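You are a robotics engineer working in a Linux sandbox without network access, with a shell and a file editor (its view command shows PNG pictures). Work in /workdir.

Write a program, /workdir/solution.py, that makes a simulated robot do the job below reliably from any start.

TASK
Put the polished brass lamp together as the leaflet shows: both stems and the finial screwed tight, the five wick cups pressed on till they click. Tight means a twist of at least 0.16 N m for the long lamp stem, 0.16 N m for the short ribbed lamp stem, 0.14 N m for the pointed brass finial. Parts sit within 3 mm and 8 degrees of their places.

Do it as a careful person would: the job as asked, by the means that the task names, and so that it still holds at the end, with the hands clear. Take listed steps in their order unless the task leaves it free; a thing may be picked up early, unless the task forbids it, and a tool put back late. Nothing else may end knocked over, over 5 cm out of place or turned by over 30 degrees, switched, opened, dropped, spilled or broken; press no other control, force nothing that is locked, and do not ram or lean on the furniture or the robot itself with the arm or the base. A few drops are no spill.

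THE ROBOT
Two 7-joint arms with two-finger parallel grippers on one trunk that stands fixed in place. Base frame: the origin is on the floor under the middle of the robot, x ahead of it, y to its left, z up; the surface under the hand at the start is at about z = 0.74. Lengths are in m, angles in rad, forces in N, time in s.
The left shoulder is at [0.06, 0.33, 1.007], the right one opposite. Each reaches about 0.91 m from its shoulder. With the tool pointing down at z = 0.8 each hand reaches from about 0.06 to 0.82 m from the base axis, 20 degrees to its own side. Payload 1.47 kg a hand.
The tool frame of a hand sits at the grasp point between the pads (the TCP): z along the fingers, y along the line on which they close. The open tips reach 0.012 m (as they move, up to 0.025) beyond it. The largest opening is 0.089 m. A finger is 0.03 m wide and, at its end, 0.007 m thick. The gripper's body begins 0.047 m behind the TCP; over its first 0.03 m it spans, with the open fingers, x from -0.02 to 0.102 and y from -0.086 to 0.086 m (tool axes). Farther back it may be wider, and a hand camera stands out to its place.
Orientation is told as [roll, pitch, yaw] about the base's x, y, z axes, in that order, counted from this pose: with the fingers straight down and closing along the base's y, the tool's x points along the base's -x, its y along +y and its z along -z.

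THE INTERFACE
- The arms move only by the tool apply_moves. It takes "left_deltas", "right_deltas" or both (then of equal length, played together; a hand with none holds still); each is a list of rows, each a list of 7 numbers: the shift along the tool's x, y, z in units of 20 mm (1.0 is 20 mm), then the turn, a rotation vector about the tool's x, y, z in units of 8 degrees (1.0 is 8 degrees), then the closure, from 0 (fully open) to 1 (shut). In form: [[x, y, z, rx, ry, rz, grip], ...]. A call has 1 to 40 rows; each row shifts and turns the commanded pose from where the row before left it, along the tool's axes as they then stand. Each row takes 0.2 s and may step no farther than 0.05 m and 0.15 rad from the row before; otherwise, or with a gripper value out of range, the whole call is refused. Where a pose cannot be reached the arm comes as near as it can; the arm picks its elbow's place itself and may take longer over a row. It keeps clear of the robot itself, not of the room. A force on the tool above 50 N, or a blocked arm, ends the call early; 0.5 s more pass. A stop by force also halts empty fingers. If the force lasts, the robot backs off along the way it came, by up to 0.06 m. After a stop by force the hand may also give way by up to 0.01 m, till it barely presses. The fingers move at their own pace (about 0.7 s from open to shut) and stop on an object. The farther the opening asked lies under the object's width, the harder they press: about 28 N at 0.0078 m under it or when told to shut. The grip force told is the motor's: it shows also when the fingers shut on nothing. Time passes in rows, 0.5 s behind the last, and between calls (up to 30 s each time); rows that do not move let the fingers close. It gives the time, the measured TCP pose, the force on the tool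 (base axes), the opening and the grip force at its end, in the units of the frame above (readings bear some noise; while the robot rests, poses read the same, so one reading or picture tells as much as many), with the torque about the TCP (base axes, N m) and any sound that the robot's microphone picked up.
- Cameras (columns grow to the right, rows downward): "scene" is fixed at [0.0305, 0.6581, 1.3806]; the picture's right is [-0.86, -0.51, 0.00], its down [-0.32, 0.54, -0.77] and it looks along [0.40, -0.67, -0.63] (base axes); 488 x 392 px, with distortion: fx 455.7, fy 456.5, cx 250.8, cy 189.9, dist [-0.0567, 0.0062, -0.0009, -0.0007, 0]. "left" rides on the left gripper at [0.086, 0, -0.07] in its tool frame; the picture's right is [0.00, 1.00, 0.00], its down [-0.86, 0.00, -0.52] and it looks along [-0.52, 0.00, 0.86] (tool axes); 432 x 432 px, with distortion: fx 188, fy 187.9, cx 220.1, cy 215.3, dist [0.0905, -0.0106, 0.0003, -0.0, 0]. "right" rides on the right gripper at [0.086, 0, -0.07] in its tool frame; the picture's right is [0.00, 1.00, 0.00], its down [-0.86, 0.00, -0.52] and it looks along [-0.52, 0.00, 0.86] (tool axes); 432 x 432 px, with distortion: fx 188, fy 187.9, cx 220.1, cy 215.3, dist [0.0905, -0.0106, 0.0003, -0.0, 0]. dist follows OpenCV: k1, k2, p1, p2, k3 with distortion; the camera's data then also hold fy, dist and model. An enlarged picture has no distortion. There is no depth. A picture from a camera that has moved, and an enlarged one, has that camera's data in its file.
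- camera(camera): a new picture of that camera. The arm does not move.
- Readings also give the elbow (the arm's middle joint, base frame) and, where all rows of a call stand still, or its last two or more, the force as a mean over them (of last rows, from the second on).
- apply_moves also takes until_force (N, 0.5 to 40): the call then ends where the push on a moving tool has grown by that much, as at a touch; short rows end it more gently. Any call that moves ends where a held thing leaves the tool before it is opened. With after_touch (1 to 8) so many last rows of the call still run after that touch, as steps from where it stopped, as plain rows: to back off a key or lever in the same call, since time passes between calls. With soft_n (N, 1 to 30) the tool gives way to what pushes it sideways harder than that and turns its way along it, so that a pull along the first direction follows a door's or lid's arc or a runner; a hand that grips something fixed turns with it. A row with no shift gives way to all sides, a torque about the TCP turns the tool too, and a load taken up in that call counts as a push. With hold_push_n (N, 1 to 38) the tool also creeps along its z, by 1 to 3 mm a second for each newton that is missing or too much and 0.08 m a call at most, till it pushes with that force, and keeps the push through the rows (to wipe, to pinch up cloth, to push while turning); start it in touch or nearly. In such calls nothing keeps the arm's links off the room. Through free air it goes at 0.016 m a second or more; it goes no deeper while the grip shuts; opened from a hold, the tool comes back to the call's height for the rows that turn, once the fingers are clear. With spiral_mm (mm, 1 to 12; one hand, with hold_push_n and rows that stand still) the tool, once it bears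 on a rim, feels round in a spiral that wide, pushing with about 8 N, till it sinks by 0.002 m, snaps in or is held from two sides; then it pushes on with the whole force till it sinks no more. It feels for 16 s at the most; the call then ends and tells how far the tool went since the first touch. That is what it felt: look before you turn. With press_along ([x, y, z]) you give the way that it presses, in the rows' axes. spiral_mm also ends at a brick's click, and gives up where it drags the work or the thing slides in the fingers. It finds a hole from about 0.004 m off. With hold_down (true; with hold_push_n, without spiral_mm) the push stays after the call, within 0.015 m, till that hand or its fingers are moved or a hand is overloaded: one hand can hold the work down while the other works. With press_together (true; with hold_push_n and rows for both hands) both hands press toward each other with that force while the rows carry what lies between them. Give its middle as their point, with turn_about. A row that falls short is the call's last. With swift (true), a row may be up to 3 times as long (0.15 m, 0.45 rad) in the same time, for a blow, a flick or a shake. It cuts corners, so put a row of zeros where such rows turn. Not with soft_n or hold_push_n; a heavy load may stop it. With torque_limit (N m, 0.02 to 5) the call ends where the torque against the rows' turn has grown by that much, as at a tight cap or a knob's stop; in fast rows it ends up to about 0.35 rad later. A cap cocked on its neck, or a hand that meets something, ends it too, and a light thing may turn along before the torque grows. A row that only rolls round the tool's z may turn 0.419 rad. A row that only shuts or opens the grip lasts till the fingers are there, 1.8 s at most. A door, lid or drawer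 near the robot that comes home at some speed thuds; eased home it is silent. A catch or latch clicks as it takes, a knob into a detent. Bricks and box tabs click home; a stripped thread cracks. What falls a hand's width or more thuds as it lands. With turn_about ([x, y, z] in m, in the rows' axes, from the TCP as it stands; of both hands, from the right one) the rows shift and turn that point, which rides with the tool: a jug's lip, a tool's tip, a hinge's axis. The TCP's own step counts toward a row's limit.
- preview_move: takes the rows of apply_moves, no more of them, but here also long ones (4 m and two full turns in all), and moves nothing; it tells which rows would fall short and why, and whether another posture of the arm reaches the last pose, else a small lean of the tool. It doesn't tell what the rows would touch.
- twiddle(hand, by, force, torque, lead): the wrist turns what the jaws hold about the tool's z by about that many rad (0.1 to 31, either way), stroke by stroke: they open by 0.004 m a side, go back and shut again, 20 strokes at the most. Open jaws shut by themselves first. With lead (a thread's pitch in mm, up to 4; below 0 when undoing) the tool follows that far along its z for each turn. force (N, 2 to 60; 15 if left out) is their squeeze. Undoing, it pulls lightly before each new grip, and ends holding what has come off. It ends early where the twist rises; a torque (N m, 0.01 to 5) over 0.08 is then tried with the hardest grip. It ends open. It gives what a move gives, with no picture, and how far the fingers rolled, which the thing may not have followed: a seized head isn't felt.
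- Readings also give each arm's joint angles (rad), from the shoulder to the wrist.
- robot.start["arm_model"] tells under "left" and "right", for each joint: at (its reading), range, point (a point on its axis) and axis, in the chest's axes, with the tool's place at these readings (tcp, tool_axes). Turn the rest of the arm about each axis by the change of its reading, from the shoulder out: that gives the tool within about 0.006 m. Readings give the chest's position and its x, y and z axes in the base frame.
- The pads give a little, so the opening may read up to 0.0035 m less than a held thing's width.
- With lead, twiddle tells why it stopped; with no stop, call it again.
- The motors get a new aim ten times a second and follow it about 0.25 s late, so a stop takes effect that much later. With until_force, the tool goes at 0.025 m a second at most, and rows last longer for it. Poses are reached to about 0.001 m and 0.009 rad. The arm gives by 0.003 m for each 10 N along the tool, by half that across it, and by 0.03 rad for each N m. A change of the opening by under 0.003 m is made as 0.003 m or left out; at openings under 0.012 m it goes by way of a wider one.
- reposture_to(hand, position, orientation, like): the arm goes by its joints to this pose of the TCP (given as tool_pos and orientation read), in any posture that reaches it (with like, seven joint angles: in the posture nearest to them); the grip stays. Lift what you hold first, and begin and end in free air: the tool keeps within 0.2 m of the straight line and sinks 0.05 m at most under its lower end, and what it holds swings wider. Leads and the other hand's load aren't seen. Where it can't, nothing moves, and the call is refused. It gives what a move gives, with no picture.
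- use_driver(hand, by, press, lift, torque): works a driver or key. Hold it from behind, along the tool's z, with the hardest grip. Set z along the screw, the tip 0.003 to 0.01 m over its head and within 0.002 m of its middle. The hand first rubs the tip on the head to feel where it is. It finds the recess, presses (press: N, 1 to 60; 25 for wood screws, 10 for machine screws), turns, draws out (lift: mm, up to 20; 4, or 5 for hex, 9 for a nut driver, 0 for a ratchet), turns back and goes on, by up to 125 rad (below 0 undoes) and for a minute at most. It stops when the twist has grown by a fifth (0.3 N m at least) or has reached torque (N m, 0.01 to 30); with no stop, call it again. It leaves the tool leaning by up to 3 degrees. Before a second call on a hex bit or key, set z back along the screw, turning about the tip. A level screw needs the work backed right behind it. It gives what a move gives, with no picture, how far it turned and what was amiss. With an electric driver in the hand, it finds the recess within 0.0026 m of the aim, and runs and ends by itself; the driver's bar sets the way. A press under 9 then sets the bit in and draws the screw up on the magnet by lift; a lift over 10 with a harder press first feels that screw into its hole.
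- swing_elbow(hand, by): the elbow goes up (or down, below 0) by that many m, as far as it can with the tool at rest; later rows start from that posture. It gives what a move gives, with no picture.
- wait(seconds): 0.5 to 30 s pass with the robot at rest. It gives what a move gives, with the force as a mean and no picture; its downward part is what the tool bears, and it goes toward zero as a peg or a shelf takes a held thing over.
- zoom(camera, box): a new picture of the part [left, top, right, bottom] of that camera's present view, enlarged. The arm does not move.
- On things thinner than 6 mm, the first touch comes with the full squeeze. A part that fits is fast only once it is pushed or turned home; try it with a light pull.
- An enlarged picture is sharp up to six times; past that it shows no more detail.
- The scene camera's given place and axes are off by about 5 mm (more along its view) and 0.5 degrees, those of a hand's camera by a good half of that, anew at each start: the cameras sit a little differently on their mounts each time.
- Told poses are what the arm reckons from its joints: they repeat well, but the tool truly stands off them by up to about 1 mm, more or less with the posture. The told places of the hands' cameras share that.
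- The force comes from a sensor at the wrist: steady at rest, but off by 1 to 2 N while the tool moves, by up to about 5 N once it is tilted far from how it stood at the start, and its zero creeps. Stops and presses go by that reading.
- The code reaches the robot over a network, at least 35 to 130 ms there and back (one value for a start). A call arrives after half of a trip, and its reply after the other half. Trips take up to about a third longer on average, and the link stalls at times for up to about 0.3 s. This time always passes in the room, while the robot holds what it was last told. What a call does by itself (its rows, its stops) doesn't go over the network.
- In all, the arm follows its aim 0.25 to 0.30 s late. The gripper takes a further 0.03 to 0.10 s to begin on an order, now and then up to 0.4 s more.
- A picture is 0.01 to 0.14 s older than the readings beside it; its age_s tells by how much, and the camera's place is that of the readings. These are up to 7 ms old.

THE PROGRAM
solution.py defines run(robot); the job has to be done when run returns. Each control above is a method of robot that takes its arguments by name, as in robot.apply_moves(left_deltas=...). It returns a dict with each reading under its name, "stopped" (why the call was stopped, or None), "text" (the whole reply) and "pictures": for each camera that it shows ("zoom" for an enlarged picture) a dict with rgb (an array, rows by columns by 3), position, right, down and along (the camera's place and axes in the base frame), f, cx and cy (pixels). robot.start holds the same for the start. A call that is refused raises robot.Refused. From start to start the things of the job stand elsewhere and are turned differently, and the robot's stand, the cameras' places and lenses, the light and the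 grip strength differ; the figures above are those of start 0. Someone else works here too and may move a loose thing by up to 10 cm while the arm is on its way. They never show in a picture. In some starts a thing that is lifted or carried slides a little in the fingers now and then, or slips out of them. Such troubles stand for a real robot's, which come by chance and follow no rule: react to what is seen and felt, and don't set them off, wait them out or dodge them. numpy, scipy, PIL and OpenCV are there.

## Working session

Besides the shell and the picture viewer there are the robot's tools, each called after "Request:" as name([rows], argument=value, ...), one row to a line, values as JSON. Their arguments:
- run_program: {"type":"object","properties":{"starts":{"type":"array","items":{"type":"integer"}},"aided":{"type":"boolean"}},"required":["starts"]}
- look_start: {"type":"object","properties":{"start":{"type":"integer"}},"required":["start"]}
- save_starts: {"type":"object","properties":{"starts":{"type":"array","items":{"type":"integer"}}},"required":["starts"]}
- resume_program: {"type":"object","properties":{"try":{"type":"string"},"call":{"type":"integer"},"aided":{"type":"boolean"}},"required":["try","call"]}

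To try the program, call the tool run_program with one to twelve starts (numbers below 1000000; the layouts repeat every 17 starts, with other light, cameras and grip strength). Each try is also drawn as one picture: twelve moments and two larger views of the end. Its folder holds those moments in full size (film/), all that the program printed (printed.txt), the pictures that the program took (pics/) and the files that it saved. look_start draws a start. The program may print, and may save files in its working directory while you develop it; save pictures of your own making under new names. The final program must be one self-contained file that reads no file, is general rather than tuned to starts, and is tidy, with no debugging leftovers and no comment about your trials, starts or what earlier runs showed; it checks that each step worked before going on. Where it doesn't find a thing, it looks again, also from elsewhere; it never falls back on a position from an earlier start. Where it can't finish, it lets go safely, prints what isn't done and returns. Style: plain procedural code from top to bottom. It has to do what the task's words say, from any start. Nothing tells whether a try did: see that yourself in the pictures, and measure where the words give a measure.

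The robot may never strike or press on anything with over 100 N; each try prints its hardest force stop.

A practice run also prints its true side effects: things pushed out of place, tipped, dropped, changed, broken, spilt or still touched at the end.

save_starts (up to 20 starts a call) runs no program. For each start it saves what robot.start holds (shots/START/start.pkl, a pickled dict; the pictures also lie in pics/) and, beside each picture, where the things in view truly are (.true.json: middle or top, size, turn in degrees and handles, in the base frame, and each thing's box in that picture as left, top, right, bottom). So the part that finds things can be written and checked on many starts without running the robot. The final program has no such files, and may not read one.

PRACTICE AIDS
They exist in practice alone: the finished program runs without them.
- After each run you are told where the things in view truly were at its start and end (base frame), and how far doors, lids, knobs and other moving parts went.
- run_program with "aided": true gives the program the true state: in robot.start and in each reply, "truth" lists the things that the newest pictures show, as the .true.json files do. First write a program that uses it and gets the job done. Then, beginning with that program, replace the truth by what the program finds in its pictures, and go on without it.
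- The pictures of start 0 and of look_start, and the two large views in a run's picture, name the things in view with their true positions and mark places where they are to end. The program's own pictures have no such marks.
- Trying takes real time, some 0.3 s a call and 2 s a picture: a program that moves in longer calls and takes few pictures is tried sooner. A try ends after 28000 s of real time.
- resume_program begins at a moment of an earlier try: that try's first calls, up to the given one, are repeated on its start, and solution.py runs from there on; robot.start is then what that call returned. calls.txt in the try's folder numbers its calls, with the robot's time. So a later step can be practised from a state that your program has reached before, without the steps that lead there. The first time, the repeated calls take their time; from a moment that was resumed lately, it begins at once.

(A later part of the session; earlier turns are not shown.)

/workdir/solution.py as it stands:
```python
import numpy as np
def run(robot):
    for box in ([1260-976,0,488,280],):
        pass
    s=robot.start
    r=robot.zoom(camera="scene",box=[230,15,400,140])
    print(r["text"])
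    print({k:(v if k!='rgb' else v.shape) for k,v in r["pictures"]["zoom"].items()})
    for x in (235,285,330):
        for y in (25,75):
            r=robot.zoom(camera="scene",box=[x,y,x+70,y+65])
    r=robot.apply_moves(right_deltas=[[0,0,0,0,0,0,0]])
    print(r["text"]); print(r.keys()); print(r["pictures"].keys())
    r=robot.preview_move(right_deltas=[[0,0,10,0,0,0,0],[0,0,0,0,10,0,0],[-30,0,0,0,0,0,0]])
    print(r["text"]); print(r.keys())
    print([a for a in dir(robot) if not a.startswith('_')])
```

Request:
run_program(starts=[7], aided=true)

```text
start 7: the program ran to its end; ended at 1 s after 9 calls; force stops 0; side effects: none; picture: runs/002_start7/film.png
truly, at the start (base frame, m): wide drip dish middle [0.611, 0.251, 0.762], turned -50.0 degrees; brass bead middle [0.502, 0.077, 0.762], turned -152.0 degrees; five-armed lamp ring middle [0.399, 0.193, 0.764], turned 110.0 degrees; brass bead middle [0.462, -0.164, 0.762], turned 67.0 degrees; five-lipped oil bowl middle [0.577, -0.206, 0.763], turned 7.0 degrees; long lamp stem middle [0.651, -0.035, 0.765], turned 52.0 degrees; short ribbed lamp stem middle [0.368, -0.029, 0.766], turned 21.0 degrees; small wick cup middle [0.394, -0.1, 0.765], turned 90.0 degrees; small wick cup middle [0.335, -0.108, 0.765], turned -74.0 degrees; small wick cup middle [0.482, -0.295, 0.765], turned 8.0 degrees; small wick cup middle [0.571, -0.394, 0.755], turned -18.0 degrees; small wick cup middle [0.356, -0.18, 0.765], turned -135.0 degrees; pointed brass finial middle [0.645, -0.296, 0.765], turned -165.0 degrees; brass lamp foot middle [0.529, -0.04, 0.799], turned 90.0 degrees; red felt board middle [0.489, -0.04, 0.746], turned -90.0 degrees; brass lamp leaflet middle [0.823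, -0.323, 0.873], turned -91.0 degrees
truly, at the end (base frame, m): wide drip dish middle [0.611, 0.251, 0.762], turned -50.0 degrees; brass bead middle [0.502, 0.077, 0.762], turned -152.0 degrees; five-armed lamp ring middle [0.399, 0.193, 0.764], turned 110.0 degrees; brass bead middle [0.462, -0.164, 0.762], turned 67.0 degrees; five-lipped oil bowl middle [0.577, -0.206, 0.763], turned 7.0 degrees; long lamp stem middle [0.651, -0.035, 0.765], turned 52.0 degrees; short ribbed lamp stem middle [0.368, -0.029, 0.766], turned 21.0 degrees; small wick cup middle [0.394, -0.1, 0.765], turned 90.0 degrees; small wick cup middle [0.335, -0.108, 0.765], turned -74.0 degrees; small wick cup middle [0.482, -0.295, 0.765], turned 8.0 degrees; small wick cup middle [0.571, -0.394, 0.755], turned -18.0 degrees; small wick cup middle [0.356, -0.18, 0.765], turned -135.0 degrees; pointed brass finial middle [0.645, -0.296, 0.765], turned -165.0 degrees; brass lamp foot middle [0.529, -0.04, 0.799], turned 90.0 degrees; red felt board middle [0.489, -0.04, 0.746], turned -90.0 degrees; brass lamp leaflet middle [0.823, -0.323, 0.873], turned -91.0 degrees
2.84 times; it has an f, cx and cy of its own
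{'position': array([-0.0981,  0.0462,  2.146 ]), 'right': array([-0.2051, -0.9787,  0.    ]), 'down': array([-0.8919,  0.1869, -0.4119]), 'along': array([ 0.4031, -0.0845, -0.9112]), 'f': 1436.8, 'cx': 59.2, 'cy': 516.9, 'age_s': 0.044, 'rgb': (392, 488, 3)}
clock: 1.4
left_tool_pos: [0.4499, 0.108, 1.0524]
left_orientation: [0.0, 0.0, 0.0]
left_wrist_force: [0.0, 0.0, -0.1]
left_mean force: [-0.01, 0.01, -0.01]
left_ft_torque: [-0.01, 0.0, 0.0]
left_grip_width: 0.0889
left_grip_force: 0.1
left_joint angles: [0.478, -0.105, 0.037, 1.911, 0.003, 1.335, -2.627]
left_elbow: [0.078, 0.3179, 1.3041]
right_tool_pos: [0.4362, -0.2546, 1.0107]
right_orientation: [0.0, 0.0, 0.0]
right_wrist_force: [0.0, -0.1, -0.1]
right_mean force: [0.0, 0.01, 0.0]
right_ft_torque: [0.02, 0.0, 0.0]
right_grip_width: 0.0889
right_grip_force: 0.0
right_joint angles: [1.562, -0.791, -1.026, 2.185, -0.658, 1.466, -2.358]
right_elbow: [0.103, -0.5199, 1.232]
right joints allow a turn about the tool's z of: [5.934, -1.047]
chest position: [0.0001, 0.0, 1.007]
chest axes: [[1.0, 0.0, 0.0], [0.0, 1.0, 0.0], [0.0, 0.0, 1.0]]
dict_keys(['stopped', 'text', 'clock', 'left_tool_pos', 'left_orientation', 'left_wrist_force', 'left_mean force', 'left_ft_torque', 'left_grip_width', 'left_grip_force', 'left_joint angles', 'left_elbow', 'right_tool_pos', 'right_orientation', 'right_wrist_force', 'right_mean force', 'right_ft_torque', 'right_grip_width', 'right_grip_force', 'right_joint angles', 'right_elbow', "right joints allow a turn about the tool's z of", 'chest position', 'chest axes', 'truth', 'pictures'])
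dict_keys([])
right hand would fall short: row 3 (row 3: joint 1 at its end (1 is at the shoulder); short by 0.506 m and 0.0 rad; no clear posture reaches the last pose from here)
dict_keys(['stopped', 'text', 'right hand would fall short', 'truth', 'pictures'])
['Refused', 'start']
```

```bash
cd /workdir; ls -R runs | head -50; cat runs/002_start7/calls.txt; python3 -c "
import cv2,numpy as np,glob
fs=sorted(glob.glob('runs/002_start7/pics/*zoom*.png'));print(fs)
ims=[cv2.imread(f) for f in fs]
def mont(ims,n):
    h=max(i.shape[0] for i in ims);w=max(i.shape[1] for i in ims)
    rows=(len(ims)+n-1)//n
    M=np.zeros((rows*h,n*w,3),np.uint8)
    for k,i in enumerate(ims): M[k//n*h:k//n*h+i.shape[0],k%n*w:k%n*w+i.shape[1]]=i
    return M
cv2.imwrite('/tmp/m1.png',mont([ims[k] for k in (1,3,5,2,4,6,0)],3))
"
```

```text
runs:
002_start7

runs/002_start7:
calls.txt
film
film.png
pics
printed.txt
solution.py

runs/002_start7/film:
00_0s.png
01_0s.png
02_0s.png
03_0s.png
04_0s.png
05_0s.png
06_1s.png
07_1s.png
08_1s.png
09_1s.png
10_1s.png
11_1s.png

runs/002_start7/pics:
000_left.json
000_left.png
000_right.json
000_right.png
000_scene.json
000_scene.png
001_zoom.json
001_zoom.png
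002_zoom.json
002_zoom.png
003_zoom.json
003_zoom.png
004_zoom.json
004_zoom.png
005_zoom.json
005_zoom.png
006_zoom.json
006_zoom.png
007_zoom.json
007_zoom.png
1 0.1 s zoom
2 0.1 s zoom
3 0.2 s zoom
4 0.4 s zoom
5 0.4 s zoom
6 0.5 s zoom
7 0.6 s zoom
8 1.4 s apply_moves
9 1.4 s preview_move
['runs/002_start7/pics/001_zoom.png', 'runs/002_start7/pics/002_zoom.png', 'runs/002_start7/pics/003_zoom.png', 'runs/002_start7/pics/004_zoom.png', 'runs/002_start7/pics/005_zoom.png', 'runs/002_start7/pics/006_zoom.png', 'runs/002_start7/pics/007_zoom.png']
```

View /tmp/m1.png

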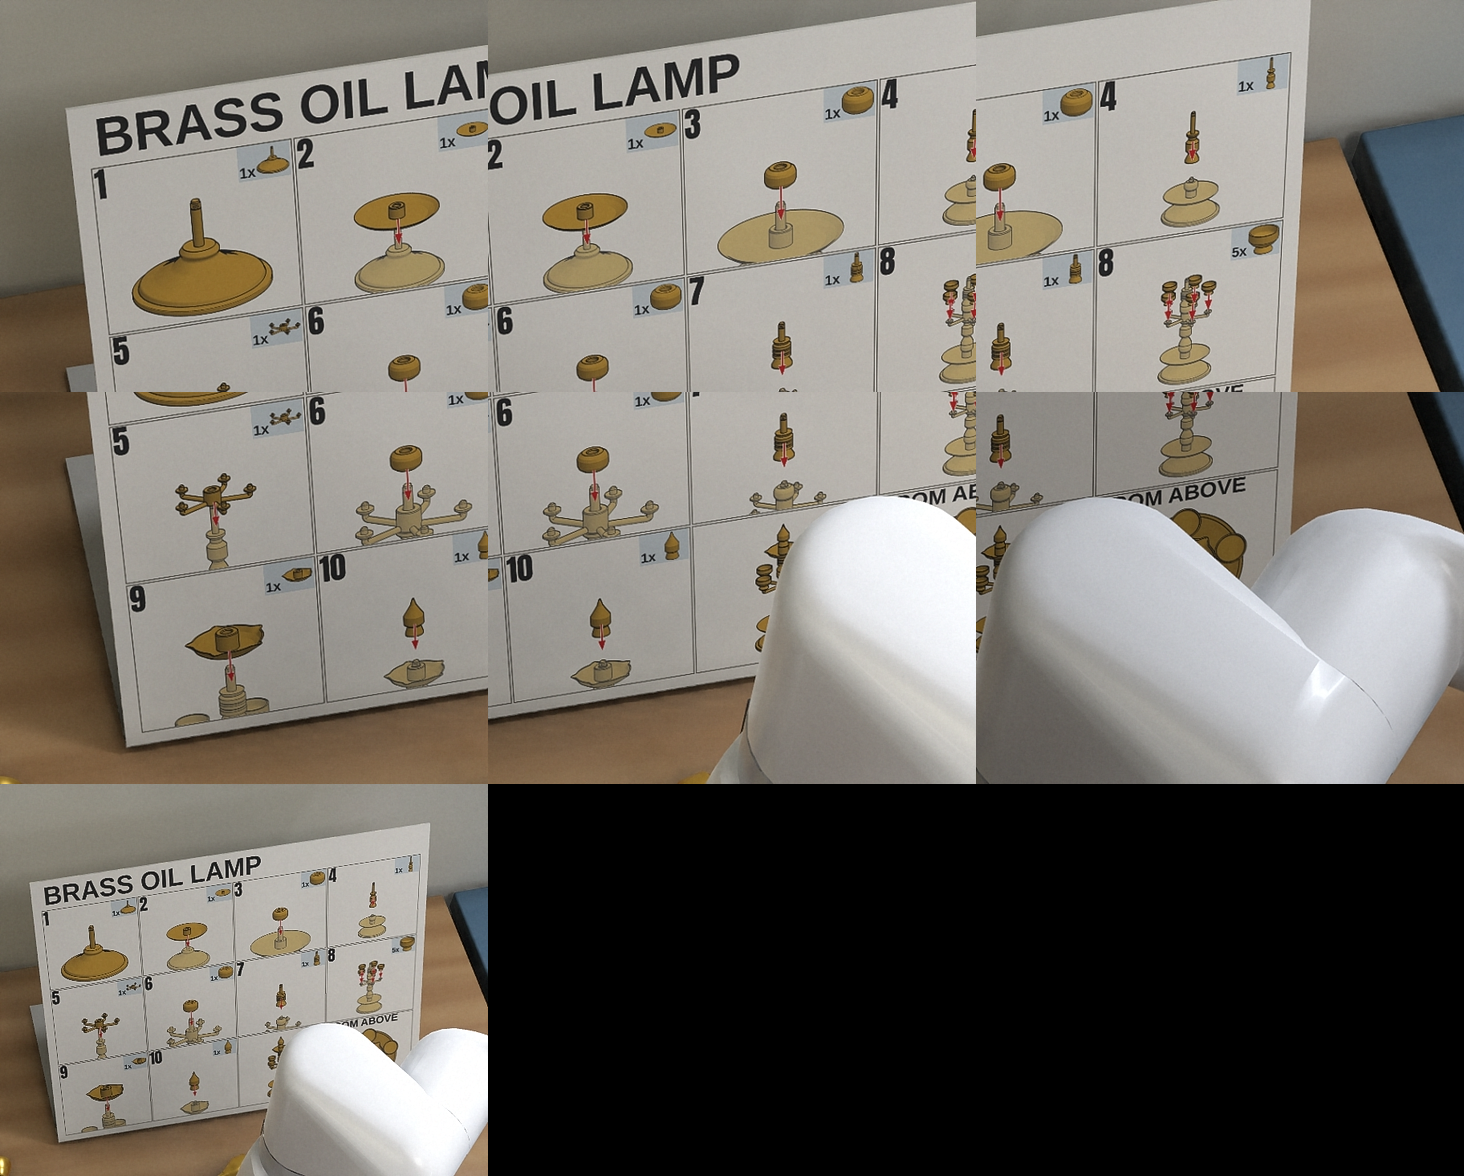

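View /workdir/runs/002_start7/film.png

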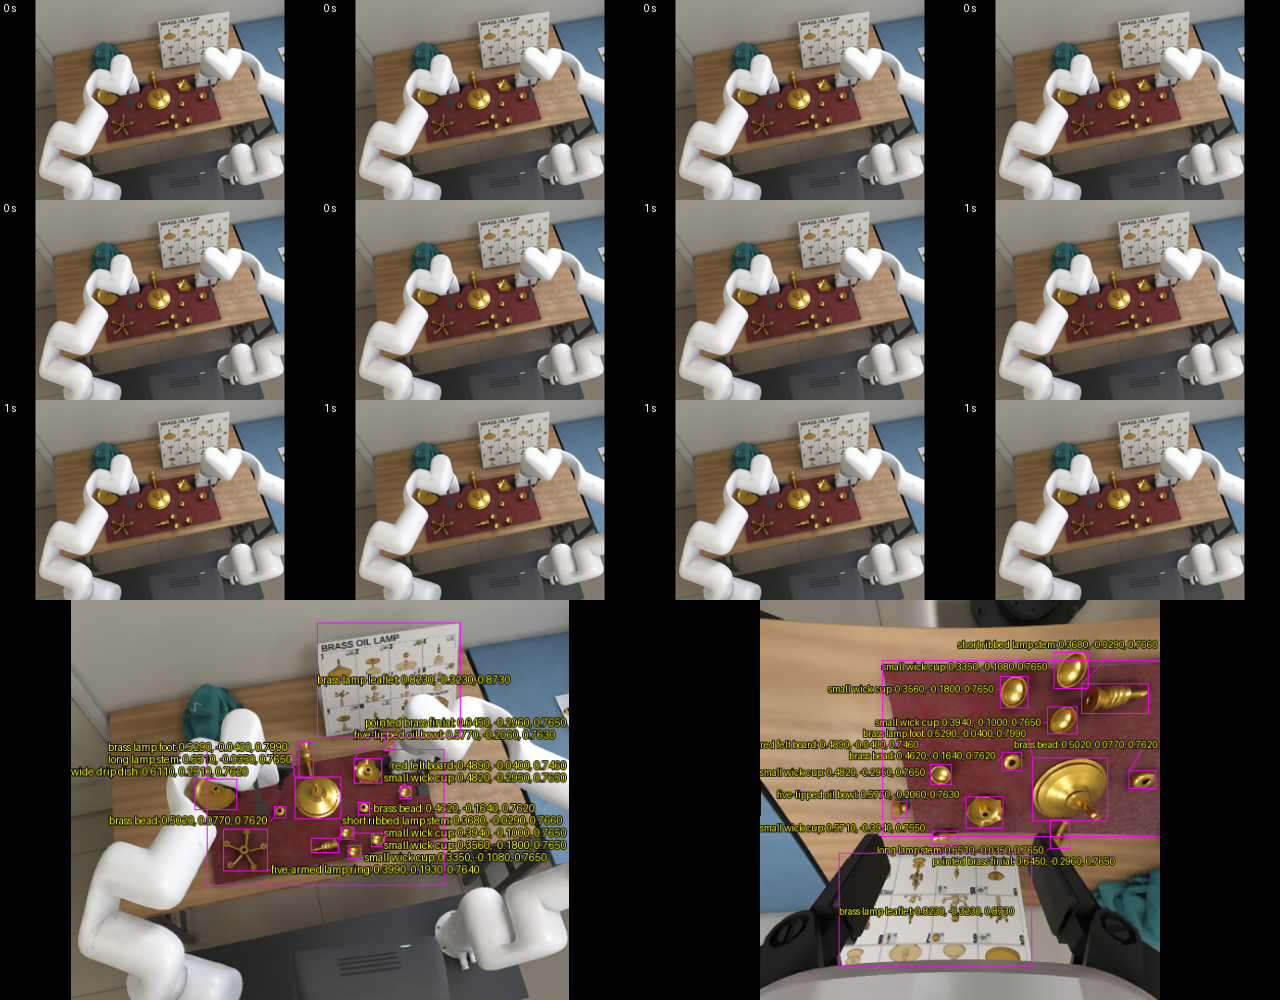

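```bash
mkdir -p /workdir/dev && cd /workdir/dev && cat > base0.py <<'E'
import numpy as np, cv2, pickle
from scipy.spatial.transform import Rotation as Rot
R0=np.diag([-1.,1.,-1.])
class S: pass
def rv(v): return Rot.from_rotvec(np.asarray(v,float)).as_matrix()
def Rz(a): return rv([0,0,a])
def unit(v): v=np.asarray(v,float); return v/np.linalg.norm(v)
def init(robot):
    S.robot=robot; S.last=dict(robot.start); S.grip={'left':0.,'right':0.}; S.log=[]
def call(name,**kw):
    r=getattr(S.robot,name)(**kw)
    S.last.update({k:v for k,v in r.items()})
    return r
def pose(h):
    return np.array(S.last[h+'_tool_pos']), Rot.from_euler('xyz',S.last[h+'_orientation']).as_matrix()@R0
def rows_to(p,R,p1,R1,g,step=0.04,ang=0.14):
    w=Rot.from_matrix(R.T@R1).as_rotvec()
    n=max(1,int(np.ceil(max(np.linalg.norm(p1-p)/step,np.linalg.norm(w)/ang))))
    rows=[]
    for i in range(n):
        Ri=R@rv(w*i/n)
        rows.append([*(Ri.T@(p1-p)/n/0.02),*(w/n/np.radians(8)),g])
    return [[float(x) for x in r] for r in rows]
def move(h,p1,R1=None,g=None,step=0.04,ang=0.14,**kw):
    p,R=pose(h)
    if R1 is None: R1=R
    if g is not None: S.grip[h]=g
    rows=rows_to(p,R,np.array(p1,float),R1,S.grip[h],step,ang)
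    for i in range(0,len(rows),40):
        r=call('apply_moves',**{h+'_deltas':rows[i:i+40]},**kw)
        if r['stopped']: print('stopped',r['stopped']); break
    return r
def grip(h,g,n=1):
    S.grip[h]=float(g)
    return call('apply_moves',**{h+'_deltas':[[0,0,0,0,0,0,float(g)]]*n})
def down(yaw=0.): return Rz(yaw)@R0
def project(pic,P):
    d=np.asarray(P,float)-pic['position']
    x=d@pic['right']/(d@pic['along']); y=d@pic['down']/(d@pic['along'])
    if 'dist' in pic:
        k1,k2,p1,p2,k3=pic['dist']; r2=x*x+y*y; s=1+k1*r2+k2*r2*r2
        x,y=x*s+2*p1*x*y+p2*(r2+2*x*x), y*s+p1*(r2+2*y*y)+2*p2*x*y
    return np.stack([pic['cx']+pic['f']*x,pic['cy']+pic.get('fy',pic['f'])*y],-1)
def shot(c,tag=None):
    r=S.robot.camera(camera=c); p=r['pictures'][c]
    S.log.append(dict(tag=tag,cam=c,pic=p,truth=r.get('truth'),last={k:v for k,v in S.last.items() if k not in('pictures','truth')}))
    return p
def zoom(c,box,tag=None):
    r=S.robot.zoom(camera=c,box=[float(b) for b in box]); p=r['pictures']['zoom']
    S.log.append(dict(tag=tag,cam=c,box=box,pic=p,truth=r.get('truth'),last={k:v for k,v in S.last.items() if k not in('pictures','truth')}))
    return p
def save(): pickle.dump(S.log,open('log.pkl','wb'))
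def handcam(h):
    p,R=pose(h); c=S.robot.start['pictures'][h]
    out={k:c[k] for k in('f','fy','cx','cy','dist')}
    out.update(position=p+R@[0.086,0,-0.07],right=R@[0,1,0],down=R@[-0.856,0,-0.517],along=R@[-0.517,0,0.856])
    return out
def zoom_at(h,P,rad,tag=None):
    c=handcam(h); u=project(c,P); s=max(36,c['f']*rad/((P-c['position'])@c['along']))
    u=np.clip(u,s,432-s)
    return zoom(h,[u[0]-s,u[1]-s,u[0]+s,u[1]+s],tag)
def aim(P,dist,Rt):
    # tool pose with camera axis through P
    return np.asarray(P)-dist*(Rt@[-0.517,0,0.856])-Rt@[0.086,0,-0.07]
E
cat > e1.py <<'E'
def run(robot):
    init(robot)
    print(robot.start['truth'] if 'truth' in robot.start else robot.start.keys())
    T=robot.start['truth']
    T=T['things'] if isinstance(T,dict) else T
    def get(n,k=0): return np.array([t for t in T if n in t['name']][k]['centre'])
    move('right',[0.35,-0.40,1.1],down())
    def views(h,name,P,rad,d=0.2):
        for pitch in (0.543,0.0,-0.5):
            Rt=rv([0,pitch,0])@R0
            p=aim(P,d,Rt); 
            if p[2]<0.87: p=aim(P,d+0.08,Rt)
            r=move(h,p,Rt); r=grip(h,0)
            print(name,pitch,np.round(p,4),S.last[h+'_tool_pos'],S.last[h+'_orientation'],S.last[h+'_joint angles'])
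            zoom_at(h,P,rad,name)
    views('left','ring',get('armed'),0.075,0.24)
    views('left','dish',get('drip'),0.075,0.24)
    views('left','long',get('long'),0.07,0.24)
    views('left','bead',get('bead'),0.03,0.24)
    views('left','foot',get('foot'),0.08,0.28)
    shot('left')
    move('left',[0.35,0.35,1.05],down())
    views('right','short',get('short'),0.045,0.24)
    views('right','bowl',get('bowl'),0.05,0.24)
    views('right','cup',np.array([0.429,-0.185,0.765]),0.03,0.24)
    views('right','cupt',np.array([0.477, -0.333, 0.755]),0.03,0.24)
    views('right','finial',get('finial'),0.035,0.24)
    shot('right')
    save()
E
cat > mont.py <<'E'
import cv2,numpy as np,sys
def mont(ims,n,out='/tmp/m.png',scale=1.0):
    h=max(i.shape[0] for i in ims);w=max(i.shape[1] for i in ims)
    rows=(len(ims)+n-1)//n
    M=np.zeros((rows*h,n*w,3),np.uint8)
    for k,i in enumerate(ims):
        if i.ndim==2: i=np.dstack([i]*3)
        M[k//n*h:k//n*h+i.shape[0],k%n*w:k%n*w+i.shape[1]]=i
    if scale!=1: M=cv2.resize(M,None,fx=scale,fy=scale,interpolation=cv2.INTER_AREA)
    cv2.imwrite(out,M)
if __name__=='__main__':
    n=int(sys.argv[1]); sc=float(sys.argv[2])
    mont([cv2.imread(f) for f in sys.argv[3:]],n,scale=sc)
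E
cat base0.py e1.py > ../solution.py
```

```text
(no output)
```

Request:
run_program(starts=[0], aided=true)

```text
start 0: the program ran to its end; ended at 89 s after 94 calls; force stops 0; side effects: none; picture: runs/003_start0/film.png
truly, at the start (base frame, m): wide drip dish middle [0.513, 0.258, 0.762], turned -38.0 degrees; brass bead middle [0.327, 0.107, 0.762], turned 6.0 degrees; five-armed lamp ring middle [0.299, 0.243, 0.764], turned 110.0 degrees; brass bead middle [0.368, -0.093, 0.762], turned -164.0 degrees; five-lipped oil bowl middle [0.513, -0.204, 0.763], turned 94.0 degrees; long lamp stem middle [0.423, 0.115, 0.766], turned -80.0 degrees; short ribbed lamp stem middle [0.44, -0.091, 0.766], turned -21.0 degrees; small wick cup middle [0.235, -0.302, 0.765], turned -6.0 degrees; small wick cup middle [0.492, -0.12, 0.765], turned 150.0 degrees; small wick cup middle [0.266, -0.193, 0.765], turned -99.0 degrees; small wick cup middle [0.477, -0.333, 0.755], turned -129.0 degrees; small wick cup middle [0.429, -0.185, 0.765], turned 26.0 degrees; pointed brass finial middle [0.326, -0.382, 0.754], turned 32.0 degrees; brass lamp foot middle [0.429, 0.01, 0.799], turned 90.0 degrees; red felt board middle [0.389, 0.01, 0.746], turned -90.0 degrees; brass lamp leaflet middle [0.722, -0.152, 0.873], turned -92.0 degrees
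truly, at the end (base frame, m): wide drip dish middle [0.513, 0.258, 0.762], turned -38.0 degrees; brass bead middle [0.327, 0.107, 0.762], turned 6.0 degrees; five-armed lamp ring middle [0.299, 0.243, 0.764], turned 110.0 degrees; brass bead middle [0.368, -0.093, 0.762], turned -164.0 degrees; five-lipped oil bowl middle [0.513, -0.204, 0.763], turned 94.0 degrees; long lamp stem middle [0.423, 0.115, 0.766], turned -80.0 degrees; short ribbed lamp stem middle [0.44, -0.091, 0.766], turned -21.0 degrees; small wick cup middle [0.235, -0.302, 0.765], turned -6.0 degrees; small wick cup middle [0.492, -0.12, 0.765], turned 150.0 degrees; small wick cup middle [0.266, -0.193, 0.765], turned -99.0 degrees; small wick cup middle [0.477, -0.333, 0.755], turned -129.0 degrees; small wick cup middle [0.429, -0.185, 0.765], turned 26.0 degrees; pointed brass finial middle [0.326, -0.382, 0.754], turned 32.0 degrees; red felt board middle [0.389, 0.01, 0.746], turned -90.0 degrees; brass lamp foot middle [0.429, 0.01, 0.799], turned 90.0 degrees
, 2.929, -0.845, 1.316, -1.044]
foot 0.543 [0.4664 0.01   0.9746] [0.4666, 0.0092, 0.975] [0.002, 0.541, 0.002] [2.978, -0.976, -1.829, 1.21, -0.469, 1.869, -2.105]
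foot 0.0 [0.3702 0.01   0.9687] [0.3699, 0.0096, 0.9686] [0.002, -0.002, 0.0] [2.382, -0.62, -1.34, 2.084, -0.634, 1.285, -1.843]
foot -0.5 [0.2961 0.01   0.9197] [0.2964, 0.0111, 0.9203] [0.002, -0.494, -0.002] [2.093, -0.497, -0.895, 2.541, -1.045, 1.042, -1.297]
short 0.543 [ 0.4774 -0.091   0.9016] [0.4756, -0.0922, 0.9006] [0.0, 0.539, -0.002] [2.78, -0.798, -2.056, 1.546, -0.337, 1.623, -2.356]
short 0.0 [ 0.4019 -0.091   0.9014] [0.4018, -0.0919, 0.902] [-0.003, 0.005, 0.002] [1.904, -0.288, -1.25, 2.325, -0.339, 0.944, -2.272]
short -0.5 [ 0.2725 -0.091   0.9069] [0.2735, -0.0907, 0.9068] [0.0, -0.501, 0.002] [1.511, -0.67, -0.428, 2.834, -0.941, 0.941, -1.417]
bowl 0.543 [ 0.5504 -0.204   0.8986] [0.5501, -0.2037, 0.8975] [0.0, 0.545, -0.002] [2.726, -0.901, -2.136, 1.297, -0.454, 1.792, -2.569]
bowl 0.0 [ 0.4749 -0.204   0.8984] [0.4752, -0.2045, 0.8993] [-0.002, -0.002, 0.003] [1.784, -0.29, -1.44, 2.272, -0.361, 0.939, -2.576]
bowl -0.5 [ 0.3455 -0.204   0.9039] [0.3454, -0.204, 0.9035] [0.007, -0.497, 0.0] [0.988, -0.892, -0.538, 2.985, -1.035, 0.777, -1.899]
cup 0.543 [ 0.4664 -0.185   0.9006] [0.466, -0.1858, 0.9005] [-0.002, 0.541, -0.003] [2.548, -0.621, -2.08, 1.745, -0.276, 1.581, -2.553]
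cup 0.0 [ 0.3909 -0.185   0.9004] [0.391, -0.1838, 0.9009] [-0.002, 0.002, -0.004] [1.407, -0.469, -0.948, 2.505, -0.459, 0.977, -2.356]
cup -0.5 [ 0.2615 -0.185   0.9059] [0.2614, -0.185, 0.9065] [0.003, -0.501, 0.004] [1.122, -1.206, -0.23, 3.122, -0.747, 1.049, -1.805]
cupt 0.543 [ 0.5144 -0.333   0.8906] [0.5135, -0.3342, 0.8905] [0.0, 0.539, -0.007] [2.339, -0.77, -2.059, 1.593, -0.497, 1.717, -2.738]
cupt 0.0 [ 0.4389 -0.333   0.8904] [0.4391, -0.3333, 0.891] [-0.003, 0.005, 0.002] [1.285, -0.585, -1.218, 2.442, -0.649, 1.037, -2.641]
cupt -0.5 [ 0.3095 -0.333   0.8959] [0.3163, -0.3338, 0.8948] [0.001, -0.471, 0.002] [0.67, -1.716, -0.923, 3.159, -1.218, 1.339, -2.445]
finial 0.543 [ 0.3634 -0.382   0.8896] [0.3637, -0.3815, 0.8907] [-0.004, 0.538, -0.004] [1.595, -0.967, -1.447, 2.189, -0.702, 1.768, -2.538]
finial 0.0 [ 0.2879 -0.382   0.8894] [0.2874, -0.3821, 0.8889] [0.004, 0.004, 0.002] [0.873, -1.391, -0.962, 2.829, -0.934, 1.574, -2.525]
finial -0.5 [ 0.1585 -0.382   0.8949] [0.2318, -0.3821, 0.8918] [-0.004, -0.218, 0.002] [0.452, -1.922, -0.759, 3.115, -0.86, 1.744, -2.737]
```

```bash
cd /workdir; ls runs/003_start0 runs/003_start0/pics | tr '\n' ' '; head -c 600 runs/003_start0/printed.txt; P=runs/003_start0/pics; python3 dev/mont.py 3 1 $(ls $P/*zoom.png | sed -n '1,9p'); cp /tmp/m.png /tmp/m1.png; python3 dev/mont.py 3 1 $(ls $P/*zoom.png | sed -n '10,18p'); cp /tmp/m.png /tmp/m2.png; python3 dev/mont.py 4 1 $(ls $P/*zoom.png | sed -n '19,30p'); cp /tmp/m.png /tmp/m3.png
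```

```text
runs/003_start0: calls.txt film film.png log.pkl pics printed.txt solution.py  runs/003_start0/pics: 000_left.json 000_left.png 000_right.json 000_right.png 000_scene.json 000_scene.png 005_zoom.json 005_zoom.png 008_zoom.json 008_zoom.png 012_zoom.json 012_zoom.png 015_zoom.json 015_zoom.png 019_zoom.json 019_zoom.png 022_zoom.json 022_zoom.png 026_zoom.json 026_zoom.png 029_zoom.json 029_zoom.png 033_zoom.json 033_zoom.png 036_zoom.json 036_zoom.png 040_zoom.json 040_zoom.png 043_zoom.json 043_zoom.png 047_zoom.json 047_zoom.png 050_zoom.json 050_zoom.png 054_zoom.json 054_zoom.png 055_left.json 055_left.png 060_zoom.json 060_zoom.png 063_zoom.json 063_zoom.png 067_zoom.json 067_zoom.png 070_zoom.json 070_zoom.png 074_zoom.json 074_zoom.png 077_zoom.json 077_zoom.png 081_zoom.json 081_zoom.png 084_zoom.json 084_zoom.png 088_zoom.json 088_zoom.png 091_zoom.json 091_zoom.png 095_zoom.json 095_zoom.png 098_zoom.json 098_zoom.png 102_zoom.json 102_zoom.png 105_zoom.json 105_zoom.png 109_zoom.json 109_zoom.png 110_right.json 110_right.png [{'name': 'wide drip dish', 'centre': [0.513, 0.258, 0.762], 'size': [0.127, 0.127, 0.02], 'yaw': -38.0, 'tilt': 0, 'foot_top_z': [0.752, 0.772]}, {'name': 'brass bead', 'centre': [0.327, 0.107, 0.762], 'size': [0.032, 0.032, 0.02], 'yaw': 6.0, 'tilt': 0, 'foot_top_z': [0.752, 0.772]}, {'name': 'five-armed lamp ring', 'centre': [0.299, 0.243, 0.764], 'size': [0.125, 0.119, 0.024], 'yaw': 110.0, 'tilt': 0, 'foot_top_z': [0.752, 0.776]}, {'name': 'brass bead', 'centre': [0.368, -0.093, 0.762], 'size': [0.032, 0.032, 0.02], 'yaw': -164.0, 'tilt': 0, 'foot_top_z': [0.752, 0.772]}, {'name': 'five-l
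```

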